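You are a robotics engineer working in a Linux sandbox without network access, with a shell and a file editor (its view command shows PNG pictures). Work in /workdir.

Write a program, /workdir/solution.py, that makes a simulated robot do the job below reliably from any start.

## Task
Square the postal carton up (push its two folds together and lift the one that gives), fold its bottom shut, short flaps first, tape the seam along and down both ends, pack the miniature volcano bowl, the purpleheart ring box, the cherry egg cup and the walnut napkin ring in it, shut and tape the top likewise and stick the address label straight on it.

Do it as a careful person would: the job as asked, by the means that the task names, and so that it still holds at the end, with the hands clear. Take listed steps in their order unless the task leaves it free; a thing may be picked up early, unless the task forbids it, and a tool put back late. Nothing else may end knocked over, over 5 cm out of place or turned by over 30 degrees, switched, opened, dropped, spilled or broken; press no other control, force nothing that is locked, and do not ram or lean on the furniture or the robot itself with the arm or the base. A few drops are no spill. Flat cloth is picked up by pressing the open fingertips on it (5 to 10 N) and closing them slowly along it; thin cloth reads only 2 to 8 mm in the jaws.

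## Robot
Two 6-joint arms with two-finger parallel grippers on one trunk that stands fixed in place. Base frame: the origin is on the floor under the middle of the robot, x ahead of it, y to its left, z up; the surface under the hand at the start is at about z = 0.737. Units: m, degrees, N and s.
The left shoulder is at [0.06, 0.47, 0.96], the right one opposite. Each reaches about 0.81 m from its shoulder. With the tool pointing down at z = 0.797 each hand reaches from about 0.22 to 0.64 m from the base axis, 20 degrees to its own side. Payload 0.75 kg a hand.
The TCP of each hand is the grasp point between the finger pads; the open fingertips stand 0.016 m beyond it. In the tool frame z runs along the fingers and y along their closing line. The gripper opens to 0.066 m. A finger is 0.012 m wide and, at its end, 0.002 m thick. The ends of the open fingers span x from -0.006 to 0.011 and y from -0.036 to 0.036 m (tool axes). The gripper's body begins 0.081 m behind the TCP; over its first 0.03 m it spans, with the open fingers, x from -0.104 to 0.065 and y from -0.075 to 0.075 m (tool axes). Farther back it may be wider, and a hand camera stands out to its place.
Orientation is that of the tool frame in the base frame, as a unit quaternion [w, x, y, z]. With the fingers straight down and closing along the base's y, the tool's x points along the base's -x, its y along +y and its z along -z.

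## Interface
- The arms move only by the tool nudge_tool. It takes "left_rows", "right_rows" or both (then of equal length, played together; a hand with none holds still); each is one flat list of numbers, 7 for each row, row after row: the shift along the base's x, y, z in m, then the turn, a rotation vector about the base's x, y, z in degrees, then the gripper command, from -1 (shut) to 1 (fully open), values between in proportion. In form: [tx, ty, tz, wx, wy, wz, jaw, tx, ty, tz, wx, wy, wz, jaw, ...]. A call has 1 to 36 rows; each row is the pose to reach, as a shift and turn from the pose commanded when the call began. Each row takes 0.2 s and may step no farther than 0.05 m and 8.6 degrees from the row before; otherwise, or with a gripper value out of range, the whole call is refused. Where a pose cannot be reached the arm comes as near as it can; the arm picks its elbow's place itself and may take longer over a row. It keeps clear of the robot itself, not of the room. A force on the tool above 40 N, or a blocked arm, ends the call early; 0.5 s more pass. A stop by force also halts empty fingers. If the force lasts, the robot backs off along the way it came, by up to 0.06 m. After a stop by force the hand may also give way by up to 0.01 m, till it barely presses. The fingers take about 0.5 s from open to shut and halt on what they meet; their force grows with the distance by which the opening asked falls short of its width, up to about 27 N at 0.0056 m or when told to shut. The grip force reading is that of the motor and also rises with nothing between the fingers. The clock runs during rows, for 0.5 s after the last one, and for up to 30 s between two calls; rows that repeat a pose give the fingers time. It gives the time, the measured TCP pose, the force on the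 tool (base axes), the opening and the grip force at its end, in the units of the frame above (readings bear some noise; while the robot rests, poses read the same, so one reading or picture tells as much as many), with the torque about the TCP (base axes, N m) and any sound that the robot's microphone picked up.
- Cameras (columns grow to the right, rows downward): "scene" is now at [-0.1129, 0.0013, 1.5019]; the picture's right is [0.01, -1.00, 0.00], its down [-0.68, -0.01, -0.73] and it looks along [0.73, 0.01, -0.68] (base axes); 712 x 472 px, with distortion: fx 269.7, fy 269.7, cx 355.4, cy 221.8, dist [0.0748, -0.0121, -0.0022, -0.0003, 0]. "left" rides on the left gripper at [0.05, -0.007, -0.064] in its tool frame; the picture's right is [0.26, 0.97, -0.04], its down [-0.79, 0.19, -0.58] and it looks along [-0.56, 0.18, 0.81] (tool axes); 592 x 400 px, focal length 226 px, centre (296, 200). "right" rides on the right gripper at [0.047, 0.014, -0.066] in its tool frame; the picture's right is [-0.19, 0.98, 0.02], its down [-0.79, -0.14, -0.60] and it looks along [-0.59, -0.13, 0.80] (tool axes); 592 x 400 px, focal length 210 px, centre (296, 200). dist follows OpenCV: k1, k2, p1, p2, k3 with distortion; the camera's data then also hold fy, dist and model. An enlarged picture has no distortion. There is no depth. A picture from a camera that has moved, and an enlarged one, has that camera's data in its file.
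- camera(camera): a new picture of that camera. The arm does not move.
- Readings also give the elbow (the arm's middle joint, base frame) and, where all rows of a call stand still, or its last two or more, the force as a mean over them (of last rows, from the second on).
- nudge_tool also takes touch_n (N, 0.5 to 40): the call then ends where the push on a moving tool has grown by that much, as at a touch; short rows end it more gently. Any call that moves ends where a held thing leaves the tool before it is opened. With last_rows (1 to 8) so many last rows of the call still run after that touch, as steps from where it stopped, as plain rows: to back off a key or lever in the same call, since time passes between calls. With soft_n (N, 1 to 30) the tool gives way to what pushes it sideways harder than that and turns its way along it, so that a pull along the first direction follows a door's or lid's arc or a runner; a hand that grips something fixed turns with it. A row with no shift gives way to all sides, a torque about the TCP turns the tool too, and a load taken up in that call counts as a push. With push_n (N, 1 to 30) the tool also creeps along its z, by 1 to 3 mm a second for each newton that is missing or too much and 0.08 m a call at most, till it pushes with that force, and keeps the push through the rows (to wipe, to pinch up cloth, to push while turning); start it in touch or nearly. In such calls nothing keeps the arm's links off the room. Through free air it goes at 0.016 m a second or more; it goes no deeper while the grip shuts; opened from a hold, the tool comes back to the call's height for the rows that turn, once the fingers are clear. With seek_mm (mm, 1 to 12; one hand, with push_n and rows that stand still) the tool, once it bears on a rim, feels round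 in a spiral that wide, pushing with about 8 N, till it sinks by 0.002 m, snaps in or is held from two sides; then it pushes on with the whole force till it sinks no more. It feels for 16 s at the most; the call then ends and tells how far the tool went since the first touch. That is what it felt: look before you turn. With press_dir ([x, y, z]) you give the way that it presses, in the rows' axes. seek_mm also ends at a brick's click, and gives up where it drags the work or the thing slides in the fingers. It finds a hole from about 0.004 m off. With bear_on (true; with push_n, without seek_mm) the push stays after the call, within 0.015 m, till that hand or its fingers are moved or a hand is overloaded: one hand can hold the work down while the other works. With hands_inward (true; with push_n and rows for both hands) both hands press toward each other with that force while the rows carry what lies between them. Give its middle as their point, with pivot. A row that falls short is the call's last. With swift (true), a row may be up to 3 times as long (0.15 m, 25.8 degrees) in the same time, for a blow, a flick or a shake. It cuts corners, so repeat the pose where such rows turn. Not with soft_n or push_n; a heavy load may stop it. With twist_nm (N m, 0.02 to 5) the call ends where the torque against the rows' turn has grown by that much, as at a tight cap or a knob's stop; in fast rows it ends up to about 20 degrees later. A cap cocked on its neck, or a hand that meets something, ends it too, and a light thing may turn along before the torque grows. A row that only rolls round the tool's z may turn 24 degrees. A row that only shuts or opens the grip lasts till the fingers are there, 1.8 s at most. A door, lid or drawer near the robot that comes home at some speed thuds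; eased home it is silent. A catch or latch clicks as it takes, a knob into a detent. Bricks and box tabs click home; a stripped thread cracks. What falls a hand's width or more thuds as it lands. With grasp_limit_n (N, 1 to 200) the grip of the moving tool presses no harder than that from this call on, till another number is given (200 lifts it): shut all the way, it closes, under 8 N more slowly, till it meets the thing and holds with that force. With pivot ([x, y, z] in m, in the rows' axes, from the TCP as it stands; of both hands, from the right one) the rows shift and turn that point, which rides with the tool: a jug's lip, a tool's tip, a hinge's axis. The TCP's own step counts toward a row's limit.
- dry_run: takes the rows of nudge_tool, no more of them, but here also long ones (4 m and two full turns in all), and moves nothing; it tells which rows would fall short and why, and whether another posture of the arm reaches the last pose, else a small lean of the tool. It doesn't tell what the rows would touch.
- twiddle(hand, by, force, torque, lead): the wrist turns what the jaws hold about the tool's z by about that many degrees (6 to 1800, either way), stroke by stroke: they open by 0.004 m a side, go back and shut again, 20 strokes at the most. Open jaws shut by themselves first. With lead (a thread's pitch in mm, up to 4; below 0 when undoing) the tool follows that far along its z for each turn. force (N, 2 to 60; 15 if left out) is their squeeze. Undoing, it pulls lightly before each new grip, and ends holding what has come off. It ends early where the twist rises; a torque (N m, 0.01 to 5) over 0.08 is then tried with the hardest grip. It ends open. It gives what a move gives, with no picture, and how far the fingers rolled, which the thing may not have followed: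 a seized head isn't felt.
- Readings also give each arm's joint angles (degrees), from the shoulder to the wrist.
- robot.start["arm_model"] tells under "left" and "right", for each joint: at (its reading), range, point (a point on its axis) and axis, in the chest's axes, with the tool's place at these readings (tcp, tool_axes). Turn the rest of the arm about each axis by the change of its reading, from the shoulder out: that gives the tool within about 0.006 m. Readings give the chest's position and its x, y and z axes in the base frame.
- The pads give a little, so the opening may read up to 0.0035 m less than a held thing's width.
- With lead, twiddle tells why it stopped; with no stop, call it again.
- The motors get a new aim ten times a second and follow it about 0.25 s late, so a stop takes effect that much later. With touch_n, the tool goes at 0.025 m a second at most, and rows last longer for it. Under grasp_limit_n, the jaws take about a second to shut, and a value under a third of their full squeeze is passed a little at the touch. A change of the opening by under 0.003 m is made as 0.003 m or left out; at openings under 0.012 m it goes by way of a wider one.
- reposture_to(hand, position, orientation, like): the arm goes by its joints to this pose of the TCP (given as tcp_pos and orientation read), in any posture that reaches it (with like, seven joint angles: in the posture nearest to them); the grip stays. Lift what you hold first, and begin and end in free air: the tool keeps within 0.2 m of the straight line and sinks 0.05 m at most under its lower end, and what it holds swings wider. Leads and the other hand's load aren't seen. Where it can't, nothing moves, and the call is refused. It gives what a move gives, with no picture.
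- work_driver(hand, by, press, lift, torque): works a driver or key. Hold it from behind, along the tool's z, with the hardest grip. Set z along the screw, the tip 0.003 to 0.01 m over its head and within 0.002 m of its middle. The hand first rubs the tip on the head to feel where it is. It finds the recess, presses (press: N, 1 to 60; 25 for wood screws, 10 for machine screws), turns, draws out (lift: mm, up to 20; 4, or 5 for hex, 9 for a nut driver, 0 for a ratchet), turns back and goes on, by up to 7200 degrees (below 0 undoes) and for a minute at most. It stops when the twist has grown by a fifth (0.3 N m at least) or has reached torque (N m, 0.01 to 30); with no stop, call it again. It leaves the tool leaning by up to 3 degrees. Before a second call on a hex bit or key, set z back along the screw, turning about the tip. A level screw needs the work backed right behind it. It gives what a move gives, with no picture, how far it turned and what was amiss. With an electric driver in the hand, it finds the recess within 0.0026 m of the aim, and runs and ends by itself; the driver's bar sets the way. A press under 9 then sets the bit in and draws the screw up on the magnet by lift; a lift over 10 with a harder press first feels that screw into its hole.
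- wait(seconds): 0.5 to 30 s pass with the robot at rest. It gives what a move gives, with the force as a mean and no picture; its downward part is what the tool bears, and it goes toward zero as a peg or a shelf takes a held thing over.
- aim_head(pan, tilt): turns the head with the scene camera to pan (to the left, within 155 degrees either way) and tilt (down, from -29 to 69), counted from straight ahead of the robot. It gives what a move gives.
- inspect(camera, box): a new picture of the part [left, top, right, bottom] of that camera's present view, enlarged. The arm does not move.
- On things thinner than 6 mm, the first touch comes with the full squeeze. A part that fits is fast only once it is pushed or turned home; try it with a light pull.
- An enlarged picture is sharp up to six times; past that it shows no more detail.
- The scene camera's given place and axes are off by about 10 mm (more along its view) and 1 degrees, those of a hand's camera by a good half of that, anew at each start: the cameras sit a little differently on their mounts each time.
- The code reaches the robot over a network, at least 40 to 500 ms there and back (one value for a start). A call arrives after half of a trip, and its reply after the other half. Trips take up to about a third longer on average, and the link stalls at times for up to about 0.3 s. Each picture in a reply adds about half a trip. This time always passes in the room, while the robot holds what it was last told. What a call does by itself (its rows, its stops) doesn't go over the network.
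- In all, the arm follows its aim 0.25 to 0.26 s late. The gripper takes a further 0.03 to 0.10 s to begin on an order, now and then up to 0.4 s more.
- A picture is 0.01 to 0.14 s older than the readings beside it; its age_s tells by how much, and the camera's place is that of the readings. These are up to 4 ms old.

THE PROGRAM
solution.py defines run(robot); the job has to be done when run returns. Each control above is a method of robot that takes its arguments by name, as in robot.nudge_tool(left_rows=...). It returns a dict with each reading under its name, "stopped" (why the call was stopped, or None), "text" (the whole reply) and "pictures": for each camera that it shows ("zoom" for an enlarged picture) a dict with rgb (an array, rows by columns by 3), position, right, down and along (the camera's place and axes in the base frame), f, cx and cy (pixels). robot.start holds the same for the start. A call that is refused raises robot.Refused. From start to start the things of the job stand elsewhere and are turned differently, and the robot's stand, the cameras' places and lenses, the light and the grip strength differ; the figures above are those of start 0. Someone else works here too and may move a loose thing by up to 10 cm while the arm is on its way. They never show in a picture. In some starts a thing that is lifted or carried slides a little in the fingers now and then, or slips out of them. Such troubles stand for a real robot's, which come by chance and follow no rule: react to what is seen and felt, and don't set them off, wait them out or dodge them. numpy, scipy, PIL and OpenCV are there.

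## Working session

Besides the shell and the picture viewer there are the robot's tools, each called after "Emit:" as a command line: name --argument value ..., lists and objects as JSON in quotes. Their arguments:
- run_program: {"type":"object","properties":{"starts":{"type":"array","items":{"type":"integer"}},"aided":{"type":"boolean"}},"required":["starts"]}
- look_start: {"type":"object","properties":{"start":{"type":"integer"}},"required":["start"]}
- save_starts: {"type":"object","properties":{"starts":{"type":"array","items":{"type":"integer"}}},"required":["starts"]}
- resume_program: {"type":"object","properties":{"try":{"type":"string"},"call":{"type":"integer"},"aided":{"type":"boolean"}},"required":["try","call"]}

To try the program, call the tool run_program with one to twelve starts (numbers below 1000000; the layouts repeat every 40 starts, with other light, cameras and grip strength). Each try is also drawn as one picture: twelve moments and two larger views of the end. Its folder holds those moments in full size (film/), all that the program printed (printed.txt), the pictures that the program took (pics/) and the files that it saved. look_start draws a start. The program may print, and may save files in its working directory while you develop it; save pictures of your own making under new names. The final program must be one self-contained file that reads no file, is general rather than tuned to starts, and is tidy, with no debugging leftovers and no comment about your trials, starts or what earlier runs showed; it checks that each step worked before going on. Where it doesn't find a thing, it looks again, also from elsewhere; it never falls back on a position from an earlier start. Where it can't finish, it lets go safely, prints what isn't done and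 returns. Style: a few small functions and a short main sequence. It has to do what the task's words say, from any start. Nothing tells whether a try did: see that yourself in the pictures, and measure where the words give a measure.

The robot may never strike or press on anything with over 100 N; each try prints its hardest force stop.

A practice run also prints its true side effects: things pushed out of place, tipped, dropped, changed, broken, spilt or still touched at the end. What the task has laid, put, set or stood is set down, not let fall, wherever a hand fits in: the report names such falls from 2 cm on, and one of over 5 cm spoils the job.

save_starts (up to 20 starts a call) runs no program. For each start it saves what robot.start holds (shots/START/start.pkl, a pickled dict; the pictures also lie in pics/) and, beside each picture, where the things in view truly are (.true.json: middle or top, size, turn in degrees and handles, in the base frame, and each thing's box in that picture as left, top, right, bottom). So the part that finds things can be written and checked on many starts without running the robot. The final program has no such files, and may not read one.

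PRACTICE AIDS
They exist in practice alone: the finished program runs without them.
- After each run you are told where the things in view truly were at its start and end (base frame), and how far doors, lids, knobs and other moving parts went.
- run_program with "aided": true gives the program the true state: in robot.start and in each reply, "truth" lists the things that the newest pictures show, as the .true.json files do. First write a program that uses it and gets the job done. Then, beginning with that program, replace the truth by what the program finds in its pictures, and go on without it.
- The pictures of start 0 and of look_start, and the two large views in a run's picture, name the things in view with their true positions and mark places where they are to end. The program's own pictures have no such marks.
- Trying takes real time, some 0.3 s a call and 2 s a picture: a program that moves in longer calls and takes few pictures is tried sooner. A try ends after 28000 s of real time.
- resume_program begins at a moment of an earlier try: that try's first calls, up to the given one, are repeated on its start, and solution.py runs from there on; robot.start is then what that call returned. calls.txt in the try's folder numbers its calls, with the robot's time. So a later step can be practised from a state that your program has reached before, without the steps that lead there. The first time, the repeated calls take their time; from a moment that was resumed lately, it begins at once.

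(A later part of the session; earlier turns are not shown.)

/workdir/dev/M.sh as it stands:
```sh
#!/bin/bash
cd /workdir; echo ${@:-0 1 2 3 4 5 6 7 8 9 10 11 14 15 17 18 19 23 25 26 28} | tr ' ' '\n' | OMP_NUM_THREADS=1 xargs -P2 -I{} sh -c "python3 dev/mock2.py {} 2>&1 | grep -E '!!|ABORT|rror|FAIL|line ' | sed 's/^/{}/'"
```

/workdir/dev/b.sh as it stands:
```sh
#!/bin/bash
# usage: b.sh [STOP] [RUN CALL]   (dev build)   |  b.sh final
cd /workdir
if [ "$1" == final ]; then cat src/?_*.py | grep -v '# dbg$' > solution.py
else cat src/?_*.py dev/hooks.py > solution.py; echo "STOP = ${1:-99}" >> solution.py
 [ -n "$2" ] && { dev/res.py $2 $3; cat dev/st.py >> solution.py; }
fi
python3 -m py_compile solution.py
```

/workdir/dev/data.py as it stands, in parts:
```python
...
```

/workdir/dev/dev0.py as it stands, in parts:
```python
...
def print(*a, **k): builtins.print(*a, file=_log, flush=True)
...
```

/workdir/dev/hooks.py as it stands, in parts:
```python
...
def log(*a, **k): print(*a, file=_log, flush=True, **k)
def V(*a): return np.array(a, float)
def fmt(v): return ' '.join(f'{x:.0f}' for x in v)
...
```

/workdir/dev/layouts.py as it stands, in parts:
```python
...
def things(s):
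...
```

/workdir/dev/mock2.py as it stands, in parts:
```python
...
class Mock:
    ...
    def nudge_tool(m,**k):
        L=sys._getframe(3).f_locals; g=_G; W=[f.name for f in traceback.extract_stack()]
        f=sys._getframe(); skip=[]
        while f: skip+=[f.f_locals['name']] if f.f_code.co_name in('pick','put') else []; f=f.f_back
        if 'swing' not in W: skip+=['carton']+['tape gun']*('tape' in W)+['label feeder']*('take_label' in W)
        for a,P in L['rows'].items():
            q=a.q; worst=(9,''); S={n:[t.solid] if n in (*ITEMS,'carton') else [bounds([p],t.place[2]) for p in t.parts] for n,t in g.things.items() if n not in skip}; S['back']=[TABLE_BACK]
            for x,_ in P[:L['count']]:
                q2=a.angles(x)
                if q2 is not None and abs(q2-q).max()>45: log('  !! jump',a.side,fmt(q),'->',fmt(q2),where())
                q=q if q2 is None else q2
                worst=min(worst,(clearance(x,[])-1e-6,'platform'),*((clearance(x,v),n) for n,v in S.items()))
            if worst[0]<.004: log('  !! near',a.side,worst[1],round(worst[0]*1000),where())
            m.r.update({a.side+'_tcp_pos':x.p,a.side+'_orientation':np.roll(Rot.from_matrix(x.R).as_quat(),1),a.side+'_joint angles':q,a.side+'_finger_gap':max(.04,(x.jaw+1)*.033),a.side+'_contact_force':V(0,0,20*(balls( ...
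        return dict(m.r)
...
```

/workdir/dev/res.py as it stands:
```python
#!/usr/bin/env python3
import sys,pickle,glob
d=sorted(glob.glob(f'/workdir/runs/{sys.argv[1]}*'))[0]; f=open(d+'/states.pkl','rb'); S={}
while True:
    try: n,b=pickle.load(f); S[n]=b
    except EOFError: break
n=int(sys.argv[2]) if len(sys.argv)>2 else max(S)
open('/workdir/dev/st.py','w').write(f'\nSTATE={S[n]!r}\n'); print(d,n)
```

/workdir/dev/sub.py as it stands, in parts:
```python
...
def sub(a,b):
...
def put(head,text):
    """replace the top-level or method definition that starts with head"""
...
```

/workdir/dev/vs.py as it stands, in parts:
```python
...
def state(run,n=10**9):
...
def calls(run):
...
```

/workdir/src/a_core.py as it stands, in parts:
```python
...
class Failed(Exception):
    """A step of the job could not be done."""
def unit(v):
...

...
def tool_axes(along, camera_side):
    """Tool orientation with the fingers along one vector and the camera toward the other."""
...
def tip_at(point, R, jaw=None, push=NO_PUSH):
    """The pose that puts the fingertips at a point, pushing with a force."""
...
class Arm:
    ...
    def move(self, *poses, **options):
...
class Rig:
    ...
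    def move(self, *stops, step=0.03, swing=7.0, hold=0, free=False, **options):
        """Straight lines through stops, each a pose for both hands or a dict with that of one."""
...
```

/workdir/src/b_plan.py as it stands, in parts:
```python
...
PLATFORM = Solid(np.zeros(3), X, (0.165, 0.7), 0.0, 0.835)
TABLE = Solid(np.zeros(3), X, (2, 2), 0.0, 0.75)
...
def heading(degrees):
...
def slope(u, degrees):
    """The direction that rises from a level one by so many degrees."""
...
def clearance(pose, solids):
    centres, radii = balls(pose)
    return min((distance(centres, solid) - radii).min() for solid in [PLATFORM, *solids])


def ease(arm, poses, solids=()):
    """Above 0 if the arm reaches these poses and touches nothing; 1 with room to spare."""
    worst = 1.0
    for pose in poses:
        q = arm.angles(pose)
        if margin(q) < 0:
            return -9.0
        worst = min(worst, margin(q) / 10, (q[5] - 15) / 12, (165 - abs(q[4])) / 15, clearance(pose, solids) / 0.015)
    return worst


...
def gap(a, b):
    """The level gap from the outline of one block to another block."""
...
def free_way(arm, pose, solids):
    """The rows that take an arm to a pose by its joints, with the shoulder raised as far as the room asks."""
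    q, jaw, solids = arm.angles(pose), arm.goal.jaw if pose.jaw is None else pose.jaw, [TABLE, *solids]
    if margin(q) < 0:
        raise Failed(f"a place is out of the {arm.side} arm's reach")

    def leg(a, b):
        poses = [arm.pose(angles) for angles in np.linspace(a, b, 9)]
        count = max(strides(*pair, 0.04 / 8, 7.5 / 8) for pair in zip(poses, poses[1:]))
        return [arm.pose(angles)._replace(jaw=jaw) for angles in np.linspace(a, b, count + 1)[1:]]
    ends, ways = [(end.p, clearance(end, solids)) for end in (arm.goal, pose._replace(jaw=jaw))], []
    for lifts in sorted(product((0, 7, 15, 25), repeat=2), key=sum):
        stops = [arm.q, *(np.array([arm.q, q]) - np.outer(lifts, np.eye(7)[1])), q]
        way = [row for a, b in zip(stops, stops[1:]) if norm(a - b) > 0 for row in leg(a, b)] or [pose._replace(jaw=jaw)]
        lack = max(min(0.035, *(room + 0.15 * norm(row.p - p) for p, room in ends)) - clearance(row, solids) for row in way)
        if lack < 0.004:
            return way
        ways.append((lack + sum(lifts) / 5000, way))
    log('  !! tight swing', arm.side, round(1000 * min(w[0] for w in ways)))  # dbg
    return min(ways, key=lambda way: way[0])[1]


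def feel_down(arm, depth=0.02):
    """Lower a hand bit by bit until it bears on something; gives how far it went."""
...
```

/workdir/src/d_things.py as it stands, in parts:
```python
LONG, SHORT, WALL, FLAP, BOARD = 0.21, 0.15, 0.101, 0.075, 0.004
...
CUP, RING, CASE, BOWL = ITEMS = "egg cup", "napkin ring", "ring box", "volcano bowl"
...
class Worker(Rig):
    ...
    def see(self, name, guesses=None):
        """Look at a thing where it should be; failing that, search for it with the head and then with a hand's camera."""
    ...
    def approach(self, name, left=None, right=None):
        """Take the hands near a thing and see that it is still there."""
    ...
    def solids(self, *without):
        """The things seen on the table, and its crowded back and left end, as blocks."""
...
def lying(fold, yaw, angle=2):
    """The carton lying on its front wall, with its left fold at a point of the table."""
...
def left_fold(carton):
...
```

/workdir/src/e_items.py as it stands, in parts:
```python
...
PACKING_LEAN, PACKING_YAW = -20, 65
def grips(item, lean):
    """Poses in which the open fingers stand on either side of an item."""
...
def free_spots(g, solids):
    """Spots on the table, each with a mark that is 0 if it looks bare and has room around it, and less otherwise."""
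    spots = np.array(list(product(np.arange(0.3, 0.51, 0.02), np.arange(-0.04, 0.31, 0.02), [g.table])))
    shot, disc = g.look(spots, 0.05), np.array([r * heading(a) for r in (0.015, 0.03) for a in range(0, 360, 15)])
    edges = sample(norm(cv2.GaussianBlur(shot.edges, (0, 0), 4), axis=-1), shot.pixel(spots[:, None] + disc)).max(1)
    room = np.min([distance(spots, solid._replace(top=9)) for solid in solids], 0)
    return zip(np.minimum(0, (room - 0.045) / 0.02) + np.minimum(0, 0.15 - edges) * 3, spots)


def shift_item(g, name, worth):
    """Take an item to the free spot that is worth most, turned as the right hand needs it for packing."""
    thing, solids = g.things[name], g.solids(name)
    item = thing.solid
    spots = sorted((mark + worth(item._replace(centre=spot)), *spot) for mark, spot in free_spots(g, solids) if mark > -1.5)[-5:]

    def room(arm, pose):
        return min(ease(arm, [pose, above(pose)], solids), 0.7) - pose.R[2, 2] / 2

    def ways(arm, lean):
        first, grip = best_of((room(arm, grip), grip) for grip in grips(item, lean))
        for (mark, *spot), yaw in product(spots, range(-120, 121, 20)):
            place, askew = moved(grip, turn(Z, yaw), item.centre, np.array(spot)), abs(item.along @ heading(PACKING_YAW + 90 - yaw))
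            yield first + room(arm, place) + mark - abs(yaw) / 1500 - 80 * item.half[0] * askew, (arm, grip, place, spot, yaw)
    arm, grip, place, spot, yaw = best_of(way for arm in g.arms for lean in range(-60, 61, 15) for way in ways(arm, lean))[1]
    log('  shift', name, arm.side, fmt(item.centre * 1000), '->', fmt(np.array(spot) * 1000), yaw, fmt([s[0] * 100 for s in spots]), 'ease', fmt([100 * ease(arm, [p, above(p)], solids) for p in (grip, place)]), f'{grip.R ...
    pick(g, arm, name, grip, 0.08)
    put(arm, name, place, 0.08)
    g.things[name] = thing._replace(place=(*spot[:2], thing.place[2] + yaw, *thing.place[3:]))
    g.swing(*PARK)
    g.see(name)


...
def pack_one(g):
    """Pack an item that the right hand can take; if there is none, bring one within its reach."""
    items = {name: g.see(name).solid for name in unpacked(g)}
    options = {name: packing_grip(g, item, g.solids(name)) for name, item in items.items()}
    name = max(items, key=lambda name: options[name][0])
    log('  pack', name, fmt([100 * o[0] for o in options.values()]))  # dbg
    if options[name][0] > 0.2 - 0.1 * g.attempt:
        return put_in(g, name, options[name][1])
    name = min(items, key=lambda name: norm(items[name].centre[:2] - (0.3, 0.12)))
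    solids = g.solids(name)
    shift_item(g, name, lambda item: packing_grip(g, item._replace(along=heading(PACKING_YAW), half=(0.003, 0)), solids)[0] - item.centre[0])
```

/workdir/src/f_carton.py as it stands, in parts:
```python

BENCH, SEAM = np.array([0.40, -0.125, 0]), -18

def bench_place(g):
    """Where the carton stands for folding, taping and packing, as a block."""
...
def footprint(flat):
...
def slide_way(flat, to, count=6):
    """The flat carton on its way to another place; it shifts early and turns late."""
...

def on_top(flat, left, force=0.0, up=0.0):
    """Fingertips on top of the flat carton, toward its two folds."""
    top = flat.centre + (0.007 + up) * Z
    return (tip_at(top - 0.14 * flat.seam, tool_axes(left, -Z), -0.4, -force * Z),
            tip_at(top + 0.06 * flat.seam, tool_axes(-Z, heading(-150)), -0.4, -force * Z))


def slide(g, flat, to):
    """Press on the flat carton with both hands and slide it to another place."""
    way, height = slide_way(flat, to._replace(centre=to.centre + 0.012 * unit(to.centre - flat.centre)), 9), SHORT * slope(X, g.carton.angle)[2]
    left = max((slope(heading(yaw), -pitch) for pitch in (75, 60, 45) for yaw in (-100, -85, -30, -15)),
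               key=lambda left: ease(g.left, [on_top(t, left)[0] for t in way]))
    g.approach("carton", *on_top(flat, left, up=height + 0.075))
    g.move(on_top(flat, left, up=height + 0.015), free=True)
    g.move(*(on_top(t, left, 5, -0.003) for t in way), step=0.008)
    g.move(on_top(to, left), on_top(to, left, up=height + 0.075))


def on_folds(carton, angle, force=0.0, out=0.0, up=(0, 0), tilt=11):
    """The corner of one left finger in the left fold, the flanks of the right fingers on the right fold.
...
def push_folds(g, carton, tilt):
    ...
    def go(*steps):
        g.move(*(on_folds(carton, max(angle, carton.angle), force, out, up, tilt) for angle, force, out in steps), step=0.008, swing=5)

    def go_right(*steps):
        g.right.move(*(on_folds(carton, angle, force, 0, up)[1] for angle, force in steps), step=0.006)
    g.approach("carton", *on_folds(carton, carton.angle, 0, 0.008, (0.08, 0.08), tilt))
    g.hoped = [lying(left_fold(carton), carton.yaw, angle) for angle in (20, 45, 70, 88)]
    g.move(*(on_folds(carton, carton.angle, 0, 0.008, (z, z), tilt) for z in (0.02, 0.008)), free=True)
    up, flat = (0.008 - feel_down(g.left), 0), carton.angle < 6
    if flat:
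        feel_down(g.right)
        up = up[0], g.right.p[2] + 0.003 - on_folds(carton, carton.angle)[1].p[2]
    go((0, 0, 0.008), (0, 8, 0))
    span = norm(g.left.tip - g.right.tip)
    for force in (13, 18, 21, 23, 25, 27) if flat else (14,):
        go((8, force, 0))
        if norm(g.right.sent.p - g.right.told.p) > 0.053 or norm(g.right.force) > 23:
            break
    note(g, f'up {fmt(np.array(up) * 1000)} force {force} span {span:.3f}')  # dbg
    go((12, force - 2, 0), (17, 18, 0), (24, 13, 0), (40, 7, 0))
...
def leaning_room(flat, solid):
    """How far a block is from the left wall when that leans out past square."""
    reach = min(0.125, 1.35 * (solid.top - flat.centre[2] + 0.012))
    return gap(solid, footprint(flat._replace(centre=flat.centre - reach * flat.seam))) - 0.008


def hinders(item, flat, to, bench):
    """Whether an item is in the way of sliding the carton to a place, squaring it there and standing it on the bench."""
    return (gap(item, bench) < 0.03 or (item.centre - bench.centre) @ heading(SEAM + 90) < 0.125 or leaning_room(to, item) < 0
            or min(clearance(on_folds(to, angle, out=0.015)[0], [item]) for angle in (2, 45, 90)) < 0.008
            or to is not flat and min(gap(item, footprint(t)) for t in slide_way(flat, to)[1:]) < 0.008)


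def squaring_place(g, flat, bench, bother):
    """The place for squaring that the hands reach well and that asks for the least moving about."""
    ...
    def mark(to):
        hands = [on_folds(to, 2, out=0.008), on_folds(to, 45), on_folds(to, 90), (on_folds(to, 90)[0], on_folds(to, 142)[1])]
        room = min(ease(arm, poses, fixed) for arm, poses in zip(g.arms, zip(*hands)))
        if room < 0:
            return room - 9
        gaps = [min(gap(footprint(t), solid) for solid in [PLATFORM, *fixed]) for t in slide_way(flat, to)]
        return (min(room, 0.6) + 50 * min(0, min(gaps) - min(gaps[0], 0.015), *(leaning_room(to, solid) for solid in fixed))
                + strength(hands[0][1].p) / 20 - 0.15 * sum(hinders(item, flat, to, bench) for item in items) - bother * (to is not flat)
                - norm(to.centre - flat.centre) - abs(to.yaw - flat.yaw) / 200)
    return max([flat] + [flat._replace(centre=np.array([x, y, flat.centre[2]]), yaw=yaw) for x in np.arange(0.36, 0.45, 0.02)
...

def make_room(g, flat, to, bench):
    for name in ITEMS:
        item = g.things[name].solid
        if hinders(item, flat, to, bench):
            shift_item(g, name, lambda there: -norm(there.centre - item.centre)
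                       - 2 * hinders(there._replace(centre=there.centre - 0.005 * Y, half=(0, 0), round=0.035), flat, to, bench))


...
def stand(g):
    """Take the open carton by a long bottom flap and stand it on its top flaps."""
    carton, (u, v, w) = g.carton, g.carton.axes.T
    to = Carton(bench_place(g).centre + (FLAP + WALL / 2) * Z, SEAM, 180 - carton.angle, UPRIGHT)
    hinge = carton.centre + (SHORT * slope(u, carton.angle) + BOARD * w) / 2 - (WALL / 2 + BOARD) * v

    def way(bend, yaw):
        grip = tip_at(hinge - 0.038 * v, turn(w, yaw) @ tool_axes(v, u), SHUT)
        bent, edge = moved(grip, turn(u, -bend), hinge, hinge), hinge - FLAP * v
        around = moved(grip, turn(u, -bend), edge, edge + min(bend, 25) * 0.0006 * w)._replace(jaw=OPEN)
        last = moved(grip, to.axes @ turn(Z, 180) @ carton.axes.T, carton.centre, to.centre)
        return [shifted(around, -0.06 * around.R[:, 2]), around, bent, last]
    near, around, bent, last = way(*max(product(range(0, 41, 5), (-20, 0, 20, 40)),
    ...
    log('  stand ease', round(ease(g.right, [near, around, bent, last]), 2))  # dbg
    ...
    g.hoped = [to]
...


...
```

```bash
cd /workdir/dev && cat > /tmp/p1.py <<'EOF'
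from sub import *
put('def hinders(', '''
def spare_room(flat, to, bench, item):
    """How far an item is out of the way of sliding the carton to a place, squaring it there and standing it on the bench."""
    return min(gap(item, bench) - 0.03, (item.centre - bench.centre) @ heading(SEAM + 90) - 0.125, leaning_room(to, item),
               *(clearance(on_folds(to, angle, out=0.015)[0], [item]) - 0.005 for angle in (2, 45, 90)),
               *(gap(item, footprint(on)) - 0.005 for on in slide_way(flat, to)[1:]))
''')
sub("0.15 * sum(hinders(item, flat, to, bench) for item in items) - bother * (to is not flat)\n                - norm", "0.15 * sum(spare_room(flat, to, bench, item) < 0 for item in items)\n                - bother * (to is not flat) - norm")
sub("return gap(solid, footprint(flat._replace(centre=flat.centre - reach * flat.seam))) - 0.008", "return gap(solid, footprint(flat._replace(centre=flat.centre - reach * flat.seam)))")
sub("reach = min(0.125, 1.35 * (solid.top - flat.centre[2] + 0.012))", "reach = min(0.133, 1.4 * (solid.top - flat.centre[2] + 0.012))")
put('def make_room(', '''
def make_room(g, room):
    """Shift the items that lack room, as far toward the robot as may be."""
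    for name in sorted(ITEMS, key=lambda name: -g.things[name].place[1]):
        if room(g.things[name].solid) < 0 and room(g.see(name).solid) < 0:
            lack = room(g.things[name].solid)
            shift_item(g, name, lambda item: 40 * min(room(item), 0.014) - item.centre @ (2, 1, 0), lambda item: room(item) > lack + 0.01)
''')
sub("make_room(g, flat, to, bench)", "make_room(g, partial(spare_room, flat, to, bench))")
sub("def shift_item(g, name, worth):\n    \"\"\"Take an item to the free spot that is worth most, turned as the right hand needs it for packing.\"\"\"", "def shift_item(g, name, worth, better=lambda item: True):\n    \"\"\"Take an item to the better spot that is worth most, if there is one, turned as the right hand needs it for packing.\"\"\"")
sub("    spots = sorted((mark + worth(item._replace(centre=spot)), *spot) for mark, spot in free_spots(g, solids) if mark > -1.5)[-5:]\n",
"""    places = [(mark, item._replace(centre=spot, along=heading(PACKING_YAW))) for mark, spot in free_spots(g, solids) if mark > -0.8]
    spots = sorted((mark + worth(there), *there.centre) for mark, there in places if better(there))[-12:]
    if not spots:
        log('  !! no better spot', name)  # dbg
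        return
""")
sub("np.arange(0.3, 0.51, 0.02), np.arange(-0.04, 0.31, 0.02)", "np.arange(0.29, 0.52, 0.01), np.arange(-0.04, 0.31, 0.01)")
sub("item._replace(along=heading(PACKING_YAW), half=(0.003, 0))", "item._replace(half=(0.003, 0))")
sub("carton.centre, to.centre)\n", "carton.centre, to.centre - SHEAR * to.seam)\n")
sub('"""Take the open carton by a long bottom flap and stand it on its top flaps."""', '"""Take the open carton by a long bottom flap and stand it on its top flaps; while it hangs, it shears away from the robot."""')
sub("BENCH, SEAM = np.array([0.40, -0.125, 0]), -18", "BENCH, SEAM, SHEAR = np.array([0.40, -0.125, 0]), -18, 0.014")
put('def on_top(', '''
def on_top(flat, left, back, force=0.0, up=0.0):
    """Fingertips on top of the flat carton, toward its two folds."""
    top = flat.centre + (0.007 + up) * Z
    return (tip_at(top - back * flat.seam, tool_axes(left, -Z), -0.4, -force * Z),
            tip_at(top + (0.2 - back) * flat.seam, tool_axes(-Z, heading(-150)), -0.4, -force * Z))
''')
put('def slide(', '''
def slide(g, flat, to):
    """Press on the flat carton with both hands and slide it to another place."""
    way, height = slide_way(flat, to._replace(centre=to.centre + 0.012 * unit(to.centre - flat.centre)), 9), SHORT * slope(X, g.carton.angle)[2]
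    hold = max(((slope(heading(yaw), -pitch), back) for back in (0.14, 0.09) for pitch in (75, 60, 45) for yaw in (-100, -85, -30, -15)),
               key=lambda hold: min(ease(arm, poses) for arm, poses in zip(g.arms, zip(*(on_top(t, *hold) for t in way)))))
    log('  slide', fmt(hold[0] * 100), hold[1])  # dbg
    g.approach("carton", *on_top(flat, *hold, up=height + 0.075))
    g.move(on_top(flat, *hold, up=height + 0.015), free=True)
    g.move(*(on_top(t, *hold, 5, -0.003) for t in way), step=0.008)
    g.move(on_top(to, *hold), on_top(to, *hold, up=height + 0.075))
''')
EOF
cp /tmp/p1.py p1.py && python3 p1.py; cat > x4.py <<'EOF'
from vs import *
C=calls('083_start15'); print(C[183][2]['text'][:900])
g=state('083_start15',0); bench=bench_place(g); flat=lying(left_fold(g.carton),g.carton.yaw); to=squaring_place(g,flat,bench,.15)
way=slide_way(flat, to._replace(centre=to.centre + 0.012 * unit(to.centre - flat.centre)), 9)
for back in (.14,.09):
  for pitch in (75,60,45):
    print(back,pitch,[ (yaw,[round(ease(arm, poses),2) for arm, poses in zip(g.arms, zip(*(on_top(t, slope(heading(yaw), -pitch), back) for t in way)))]) for yaw in (-100,-85,-30,-15)])
EOF
OMP_NUM_THREADS=1 python3 x4.py
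```

```text
clock: 291.3
left_tcp_pos: [0.2462, -0.0836, 0.7655]
left_orientation: [0.25, 0.706, 0.596, -0.287]
left_contact_force: [3.3, -5.4, 2.3]
left_moment: [-0.03, 0.04, 0.01]
left_finger_gap: 0.0197
left_grip_force: 0.6
left_joint angles: [63.4, 46.1, 0.0, 90.4, 80.0, 24.5, -106.7]
left_elbow: [0.1749, 0.24, 1.1249]
left hand out of reach, approached as far as the arm can: row 20 (row 20: the arm would meet the robot's body; short by 0.004 m and 0.0 degrees)
right_tcp_pos: [0.4435, -0.144, 0.7699]
right_orientation: [0.01, -0.242, 0.97, 0.006]
right_contact_force: [4.6, 2.5, 3.3]
right_moment: [-0.04, -0.08, 0.04]
right_finger_gap: 0.0204
right_grip_force: 0.3
right_joint angles: [40.3, 43.4, 0.0, 80.5, 0.1, 54.7, 12.2]
right_elbow: [0.25, -0.3089, 1.1371]
left joints allow a turn about the tool's z of: [0.0, -160.0]
right joints allow a turn about the tool's z of: [160.0, -180.0]
chest posit
0.14 75 [(-100, [-9.0, 1.0]), (-85, [-9.0, 1.0]), (-30, [-9.0, 1.0]), (-15, [-9.0, 1.0])]
0.14 60 [(-100, [-9.0, 1.0]), (-85, [np.float64(-0.18), 1.0]), (-30, [-9.0, 1.0]), (-15, [-9.0, 1.0])]
0.14 45 [(-100, [np.float64(0.63), 1.0]), (-85, [np.float64(-0.7), 1.0]), (-30, [np.float64(-1.85), 1.0]), (-15, [-9.0, 1.0])]
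0.09 75 [(-100, [-9.0, 0.11]), (-85, [-9.0, 0.11]), (-30, [-9.0, 0.11]), (-15, [-9.0, 0.11])]
0.09 60 [(-100, [-9.0, 0.11]), (-85, [-9.0, 0.11]), (-30, [-9.0, 0.11]), (-15, [-9.0, 0.11])]
0.09 45 [(-100, [-9.0, 0.11]), (-85, [np.float64(0.01), 0.11]), (-30, [-9.0, 0.11]), (-15, [-9.0, 0.11])]
```

```bash
cd /workdir/dev && cat > p1.py <<'EOF'
from sub import *
put('def on_top(', '''
def on_top(flat, left, aside, force=0.0, up=0.0):
    """Fingertips on top of the flat carton, toward its two folds."""
    top = flat.centre + (0.007 + up) * Z
    return (tip_at(top + flat.axes @ (aside / 2 - 0.14, aside, 0), tool_axes(left, -Z), -0.4, -force * Z),
            tip_at(top + 0.06 * flat.seam, tool_axes(-Z, heading(-150)), -0.4, -force * Z))
''')
sub("""back) for back in (0.14, 0.09) for pitch in (75, 60, 45) for yaw in (-100, -85, -30, -15)),
               key=lambda hold: min(ease(arm, poses) for arm, poses in zip(g.arms, zip(*(on_top(t, *hold) for t in way)))))""",
"""aside) for aside in (0, 0.04) for pitch in (75, 60, 45) for yaw in (-100, -85, -30, -15)),
               key=lambda hold: ease(g.left, [on_top(t, *hold)[0] for t in way]) - 5 * hold[1])""")
EOF
python3 p1.py; sed -i 's/for back in (.14,.09)/for back in (0,.04)/; s/; print(C.*//' x4.py; OMP_NUM_THREADS=1 python3 x4.py | sed 's/np.float64//g'; cd ..; for s in 15 13; do (time OMP_NUM_THREADS=1 python3 dev/mock2.py $s) 2>&1 | grep -vE "^(user|sys|$)"; done
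```

```text
0 75 [(-100, [-9.0, 1.0]), (-85, [-9.0, 1.0]), (-30, [-9.0, 1.0]), (-15, [-9.0, 1.0])]
0 60 [(-100, [-9.0, 1.0]), (-85, [(-0.18), 1.0]), (-30, [-9.0, 1.0]), (-15, [-9.0, 1.0])]
0 45 [(-100, [(0.63), 1.0]), (-85, [(-0.7), 1.0]), (-30, [(-1.85), 1.0]), (-15, [-9.0, 1.0])]
0.04 75 [(-100, [-9.0, 1.0]), (-85, [-9.0, 1.0]), (-30, [-9.0, 1.0]), (-15, [-9.0, 1.0])]
0.04 60 [(-100, [0.86, 1.0]), (-85, [(0.37), 1.0]), (-30, [0.81, 1.0]), (-15, [0.0, 1.0])]
0.04 45 [(-100, [1.0, 1.0]), (-85, [(0.0), 1.0]), (-30, [(-0.45), 1.0]), (-15, [(-0.41), 1.0])]
# 15
  place 461 -157 5 -> 360 -120 -75 bench 400 -125 741
  shift ring box left 372 152 741 -> 290 230 741 0 -70 -69 -67 -66 -64 -63 -62 -61 -60 -60 -59 -58 ease 100 97 -1.00
  shift napkin ring left 308 147 741 -> 340 170 741 0 -71 -70 -70 -70 -70 -69 -68 -67 -66 -65 -64 -63 ease 100 100 -1.00
  shift volcano bowl left 399 34 741 -> 410 170 741 -100 -119 -118 -118 -115 -108 -101 -98 -94 -92 -90 -80 -78 ease 96 86 -0.97
  shift egg cup left 311 4 741 -> 360 220 741 40 -269 -259 -259 -257 -243 -222 -219 -209 -164 -152 -150 -149 ease 100 53 -0.97
  !! near left label feeder -3 square_up:1020/slide:914
  !! near left label feeder -15 square_up:1020/slide:915
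  place 360 -120 -75 -> 360 -120 -75 bench 400 -125 741
  stand ease 0.84
  !! near left label feeder -3 tip_over:1147/carry_box:1118
  !! near left screw rack 0 tip_over:1147/carry_box:1120
  shift napkin ring left 340 170 741 -> 290 110 741 0 48 48 48 48 49 49 49 50 50 50 50 51 ease 80 100 -0.97
  in napkin ring 11 24
  shift ring box left 290 230 741 -> 290 110 741 0 47 48 48 48 49 49 49 50 50 50 50 51 ease 97 100 -1.00
  in ring box 5 5
  shift egg cup left 360 220 741 -> 290 110 741 0 47 48 48 48 49 49 49 50 50 50 50 51 ease 74 100 -1.00
  in egg cup 12 34
  shift volcano bowl left 410 170 741 -> 290 110 741 0 48 48 48 49 49 49 50 50 50 50 50 51 ease 100 100 -1.00
  in volcano bowl 8 32
  label yaw 0 0.8
real	0m25.186s
13 missing ['tape gun']
real	0m0.323s
```

```bash
cd /workdir/dev && cat > p1.py <<'EOF'
from sub import *
sub("key=lambda hold: ease(g.left, [on_top(t, *hold)[0] for t in way]) - 5 * hold[1])","key=lambda hold: ease(g.left, [on_top(t, *hold)[0] for t in way], g.solids(\"carton\")) - 5 * hold[1])")
sub("for yaw in (-100, -85, -30, -15)),","for yaw in (-100, -85, -45, -30, -15)),")
sub("""    up, flat = (0.008 - feel_down(g.left), 0), carton.angle < 6
""","""    up, flat = (0.008 - feel_down(g.left), 0), carton.angle < 6
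    if g.left.p[2] > on_folds(carton, carton.angle, tilt=tilt)[0].p[2] + 0.012:
        raise Failed("something is in the way of the left hand")
""")
EOF
python3 p1.py; sed -i 's/ease(arm, poses)/ease(arm, poses, g.solids("carton",*ITEMS))/; s/-85,-30/-85,-45,-30/' x4.py; OMP_NUM_THREADS=1 python3 x4.py | sed 's/np.float64//g'; cd ..; grep -h " up -\?[0-9]* " runs/08[36]*/log.txt | cut -c1-130 | head -30;  dev/M.sh
```

```text
0 75 [(-100, [-9.0, 1.0]), (-85, [-9.0, 1.0]), (-45, [-9.0, 1.0]), (-30, [-9.0, 1.0]), (-15, [-9.0, 1.0])]
0 60 [(-100, [-9.0, 1.0]), (-85, [(-0.18), 1.0]), (-45, [(-0.39), 1.0]), (-30, [-9.0, 1.0]), (-15, [-9.0, 1.0])]
0 45 [(-100, [(0.63), 1.0]), (-85, [(-0.7), 1.0]), (-45, [(-1.5), 1.0]), (-30, [(-1.85), 1.0]), (-15, [-9.0, 1.0])]
0.04 75 [(-100, [-9.0, 1.0]), (-85, [-9.0, 1.0]), (-45, [-9.0, 1.0]), (-30, [-9.0, 1.0]), (-15, [-9.0, 1.0])]
0.04 60 [(-100, [0.86, 1.0]), (-85, [(0.37), 1.0]), (-45, [(0.15), 1.0]), (-30, [0.81, 1.0]), (-15, [0.0, 1.0])]
0.04 45 [(-100, [(-0.2), 1.0]), (-85, [(0.0), 1.0]), (-45, [(-0.5), 1.0]), (-30, [(-0.45), 1.0]), (-15, [(-0.41), 1.0])]
  196 up -9 1 force 27 span 0.348: 372 -92 739 yaw -92 tilt 0 a 7  | l 5 1 7 F -2 20 7 g 66 | r 2 10 -0 F 0 -21 -1 g 43
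  183 up -2 2 force 27 span 0.348: 361 -37 744 yaw -86 tilt 0 a 8  | l 3 -1 2 F -4 22 8 g 66 | r 2 7 -0 F 6 -24 0 g 43
  178 up -7 1 force 27 span 0.348: 379 -78 736 yaw -86 tilt 0 a 8  | l 5 2 5 F -3 22 6 g 66 | r 3 10 0 F 4 -25 -1 g 43
  209 up -7 2 force 25 span 0.350: 353 -35 733 yaw -79 tilt 0 a 8  | l 5 1 3 F -5 19 10 g 66 | r -6 7 -1 F 3 -25 -1 g 44
  156 up -7 -1 force 25 span 0.348: 370 -119 748 yaw -92 tilt 0 a 8  | l 3 1 4 F -3 21 5 g 66 | r 2 9 0 F -1 -23 -2 g 43
  159 up -4 1 force 23 span 0.349: 352 -18 742 yaw -79 tilt 0 a 8  | l 6 0 5 F -7 24 7 g 66 | r -3 7 0 F 2 -24 -1 g 43
  238 up -7 -1 force 25 span 0.348: 364 -46 734 yaw -85 tilt 0 a 7  | l 5 -1 6 F -4 22 9 g 66 | r -2 8 -1 F 0 -24 -2 g 43
  144 up -7 1 force 27 span 0.349: 360 -183 749 yaw -88 tilt 0 a 8  | l 4 1 5 F -3 19 7 g 66 | r -0 7 -1 F -0 -23 -1 g 43
  261 up -4 0 force 27 span 0.347: 351 -64 740 yaw -78 tilt 0 a 8  | l 5 0 4 F -5 22 4 g 66 | r 0 9 0 F 7 -24 0 g 44
  160 up -4 1 force 23 span 0.346: 349 -22 750 yaw -77 tilt 0 a 7  | l 3 -1 2 F -4 18 5 g 66 | r -3 7 -1 F 4 -19 -2 g 44
  183 up -9 -1 force 27 span 0.348: 367 -177 743 yaw -92 tilt 0 a 7  | l 6 2 7 F -6 24 4 g 66 | r -0 10 -2 F -3 -20 -2 g 43
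  158 up -2 1 force 25 span 0.348: 349 -16 742 yaw -78 tilt 0 a 8  | l 4 2 1 F -5 20 5 g 66 | r 0 10 2 F 5 -20 -0 g 43
  153 up -4 0 force 27 span 0.351: 364 -148 742 yaw -86 tilt 0 a 8  | l 6 2 3 F -4 23 5 g 66 | r 2 8 1 F -1 -22 -1 g 43
  174 up -4 0 force 27 span 0.346: 393 -104 744 yaw -95 tilt 0 a 2  | l -26 -32 14 F -0 1 0 g 66 | r 4 45 5 F -0 -1 -3 g 43
  233 up -7 0 force 27 span 0.346: 365 -97 744 yaw -92 tilt 0 a 7  | l 3 -0 4 F -4 22 4 g 66 | r 3 9 -1 F -1 -22 -1 g 43
  161 up -4 0 force 27 span 0.348: 384 -156 737 yaw -84 tilt 0 a 7  | l 5 2 4 F -1 17 6 g 66 | r -6 10 -4 F 3 -22 -1 g 43
  168 up -7 1 force 27 span 0.347: 362 -100 740 yaw -85 tilt 0 a 7  | l 4 -1 5 F -1 16 5 g 66 | r 2 8 -1 F 2 -23 -1 g 42
1  !! near left napkin ring -2 pack_one:875/shift_item:824/pick:777
5  !! near right tape gun 3 square_up:1024/push_folds:946
5  !! near right tape gun 2 are_up:1024/push_folds:951/feel_down:363
5  !! near right tape gun 1 are_up:1024/push_folds:951/feel_down:363
5  !! near right tape gun 1 square_up:1024/push_folds:953
15  !! near left label feeder -3 tip_over:1149/carry_box:1120
15  !! near left screw rack 0 tip_over:1149/carry_box:1122
19  !! near left ring box 4 are_up:1024/push_folds:947/feel_down:363
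19  !! near left ring box 2 are_up:1024/push_folds:947/feel_down:363
19  !! near left ring box -1 are_up:1024/push_folds:947/feel_down:363
19  !! near left ring box -3 are_up:1024/push_folds:947/feel_down:363
19  !! near left ring box -6 are_up:1024/push_folds:947/feel_down:363
19  !! near left ring box -8 are_up:1024/push_folds:947/feel_down:363
19  !! near left ring box -8 square_up:1024/push_folds:953
19  !! near left ring box -4 square_up:1024/push_folds:956
19  !! near left ring box -4 square_up:1024/push_folds:960
19  !! near left ring box 1 square_up:1024/push_folds:965
26  !! near left label feeder -6 9/make_room:1010/shift_item:824/pick:777
28  !! no better spot volcano bowl
28  !! near left volcano bowl 2 square_up:1024/push_folds:965
28  !! near left label feeder -2 pack_one:875/shift_item:824/pick:777
28  !! near left label feeder 3 pack_one:875/shift_item:824/pick:780
```

```bash
cd /workdir; for s in 28 26 1; do grep -E "place|shift|!!" /tmp/m$s/log.txt | cut -c1-170; echo; done
```

```text
  place 384 -96 -87 -> 360 -100 -75 bench 400 -125 740
  !! no better spot volcano bowl
  place 360 -100 -75 -> 360 -100 -75 bench 400 -125 740
  !! near left volcano bowl 2 square_up:1024/push_folds:965
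  shift volcano bowl left 284 175 740 -> 290 110 740 20 48 48 48 49 49 49 50 50 50 50 50 51 ease 100 100 -1.00
  shift egg cup left 365 213 740 -> 290 110 740 0 47 48 48 48 49 49 49 50 50 50 50 51 ease 74 100 -1.00
  shift napkin ring left 398 282 740 -> 290 110 740 0 48 48 48 48 49 49 49 50 50 50 50 51 ease 100 100 -1.00
  shift ring box left 649 98 740 -> 290 110 740 20 47 48 48 48 49 49 49 50 50 50 50 51 ease -16 75 -0.87
  !! near left label feeder -2 pack_one:875/shift_item:824/pick:777
  !! near left label feeder 3 pack_one:875/shift_item:824/pick:780

  place 363 -274 -97 -> 360 -260 -90 bench 400 -125 741
  shift egg cup left 306 32 741 -> 290 160 741 0 -24 -24 -23 -23 -23 -22 -22 -21 -21 -20 -19 -18 ease 100 91 -1.00
  shift volcano bowl left 455 -19 741 -> 290 230 741 0 -30 -30 -30 -29 -29 -29 -28 -28 -27 -27 -26 -25 ease -42 90 -0.97
  !! near left label feeder -6 9/make_room:1010/shift_item:824/pick:777
  place 360 -260 -90 -> 360 -260 -90 bench 400 -125 741
  shift egg cup left 290 160 741 -> 290 110 741 0 45 48 48 48 49 49 49 50 50 50 50 51 ease 100 100 -1.00
  shift ring box left 402 100 741 -> 290 110 741 0 47 48 48 48 49 49 49 50 50 50 50 51 ease 100 100 -1.00
  shift volcano bowl left 290 230 741 -> 290 110 741 0 48 48 48 49 49 49 50 50 50 50 50 51 ease 100 100 -1.00

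  place 498 -138 -71 -> 360 -120 -90 bench 400 -125 742
  shift ring box left 323 156 742 -> 450 190 742 0 -62 -61 -60 -59 -58 -57 -56 -55 -54 -53 -52 -50 ease 100 82 -1.00
  shift napkin ring left 425 111 742 -> 350 280 742 0 -94 -94 -90 -90 -89 -87 -84 -83 -73 -69 -67 -62 ease 100 89 -0.97
  place 360 -120 -90 -> 360 -120 -90 bench 400 -125 742
  shift volcano bowl left 301 241 742 -> 290 110 742 -80 48 48 48 49 49 49 50 50 50 50 50 51 ease -15 100 -1.00
  !! near left napkin ring -2 pack_one:875/shift_item:824/pick:777
  shift egg cup left 391 230 742 -> 290 110 742 0 47 48 48 48 49 49 49 50 50 50 50 51 ease 100 100 -1.00
  shift ring box left 450 190 742 -> 290 110 742 0 47 48 48 48 49 49 49 50 50 50 50 51 ease 100 100 -1.00
  shift napkin ring left 350 280 742 -> 290 110 742 0 48 48 48 48 49 49 49 50 50 50 50 51 ease 100 100 -1.00
```

```bash
cd /workdir/dev && cat > p1.py <<'EOF'
from sub import *
sub("""    name = min(items, key=lambda name: norm(items[name].centre[:2] - (0.3, 0.12)))
""","""    name = max(items, key=lambda name: max(ease(g.left, [grip], g.solids(name)) for grip in grips(items[name], 0)) / 10
               - norm(items[name].centre[:2] - (0.3, 0.12)))
""")
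sub("np.arange(-0.04, 0.31, 0.01)","np.arange(-0.04, 0.35, 0.01)")
EOF
python3 p1.py; cat > x4.py <<'EOF'
from vs import *
g=state('086_start28',0); bench=bench_place(g); flat=lying(left_fold(g.carton),g.carton.yaw); to=squaring_place(g,flat,bench,.15)
print(to.centre,to.yaw,{n:(fmt(g.things[n].solid.centre*1000),round(1000*spare_room(flat,to,bench,g.things[n].solid))) for n in ITEMS})
to=to._replace(centre=V(.36,-.1,to.centre[2]))
it=g.things[BOWL].solid
for x in (.29,.32,.35,.38,.41,.44):
    print(x,fmt([1000*spare_room(flat,to,bench,it._replace(centre=V(x,y,g.table))) for y in np.arange(.12,.35,.02)]))
EOF
OMP_NUM_THREADS=1 python3 x4.py
```

```text
[ 0.36   -0.1     0.7474] -75 {'egg cup': ('363 211 741', 6), 'napkin ring': ('393 278 741', 6), 'ring box': ('645 95 741', 6), 'volcano bowl': ('281 174 741', 4)}
0.29 -13 -9 -1 6 6 6 6 6 6 6 6 6
0.32 -17 -11 -2 6 6 6 6 6 6 6 6 6
0.35 -21 -1 6 6 6 6 6 6 6 6 6 6
0.38 -29 -9 6 6 6 6 6 6 6 6 6 6
0.41 -36 -17 2 6 6 6 6 6 6 6 6 6
0.44 -16 -11 0 6 6 6 6 6 6 6 6 6
```

```bash
cd /workdir/dev && cat > p1.py <<'EOF'
from sub import *
sub("for solid in [PLATFORM, *solids])\n\n\ndef ease","for solid in solids)\n\n\ndef ease")
sub("clearance(pose, solids) / 0.015)","clearance(pose, [PLATFORM, *solids]) / 0.015)")
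sub("[TABLE, *solids]","[PLATFORM, TABLE, *solids]")
sub("(clearance(x,[])-1e-6","(clearance(x,[PLATFORM])-1e-6")
sub("[item]) - 0.005 for angle","[item]) - 0.008 for angle")
EOF
python3 p1.py; cd ..; dev/M.sh; grep -E "place|shift|!!" /tmp/m15/log.txt | cut -c1-170
```

```text
5  !! near right tape gun 3 square_up:1025/push_folds:947
5  !! near right tape gun 2 are_up:1025/push_folds:952/feel_down:363
5  !! near right tape gun 1 are_up:1025/push_folds:952/feel_down:363
5  !! near right tape gun 1 square_up:1025/push_folds:954
15  !! near left label feeder -3 tip_over:1150/carry_box:1121
15  !! near left screw rack 0 tip_over:1150/carry_box:1123
26  !! near left label feeder -6 0/make_room:1011/shift_item:824/pick:777
28  !! near left label feeder -2 pack_one:876/shift_item:824/pick:777
28  !! near left label feeder 3 pack_one:876/shift_item:824/pick:780
  place 461 -157 5 -> 360 -120 -75 bench 400 -125 741
  shift ring box left 372 152 741 -> 290 230 741 0 -36 -35 -33 -32 -30 -29 -28 -27 -26 -26 -25 -24 ease 100 97 -1.00
  shift napkin ring left 308 147 741 -> 360 190 741 0 -52 -48 -46 -45 -45 -41 -39 -38 -37 -36 -36 -35 ease 100 100 -1.00
  shift volcano bowl left 399 34 741 -> 290 160 741 80 -109 -105 -104 -101 -101 -96 -91 -90 -88 -88 -88 -69 ease 96 100 -0.97
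  shift egg cup left 311 4 741 -> 290 340 741 0 -136 -126 -120 -116 -113 -112 -104 -99 -98 -91 -90 -69 ease 100 51 -0.87
  place 360 -120 -75 -> 360 -120 -75 bench 400 -125 741
  !! near left label feeder -3 tip_over:1150/carry_box:1121
  !! near left screw rack 0 tip_over:1150/carry_box:1123
  shift volcano bowl left 290 160 741 -> 290 110 741 0 48 48 48 49 49 49 50 50 50 50 50 51 ease 100 100 -1.00
  shift napkin ring left 360 190 741 -> 290 110 741 0 48 48 48 48 49 49 49 50 50 50 50 51 ease 100 100 -1.00
  shift ring box left 290 230 741 -> 290 110 741 0 47 48 48 48 49 49 49 50 50 50 50 51 ease 97 100 -1.00
  shift egg cup left 290 340 741 -> 290 110 741 0 47 48 48 48 49 49 49 50 50 50 50 51 ease 51 100 -0.87
```

```bash
cd /workdir; dev/b.sh; echo "MAXTRY = 3" >> solution.py
```

```text
(no output)
```

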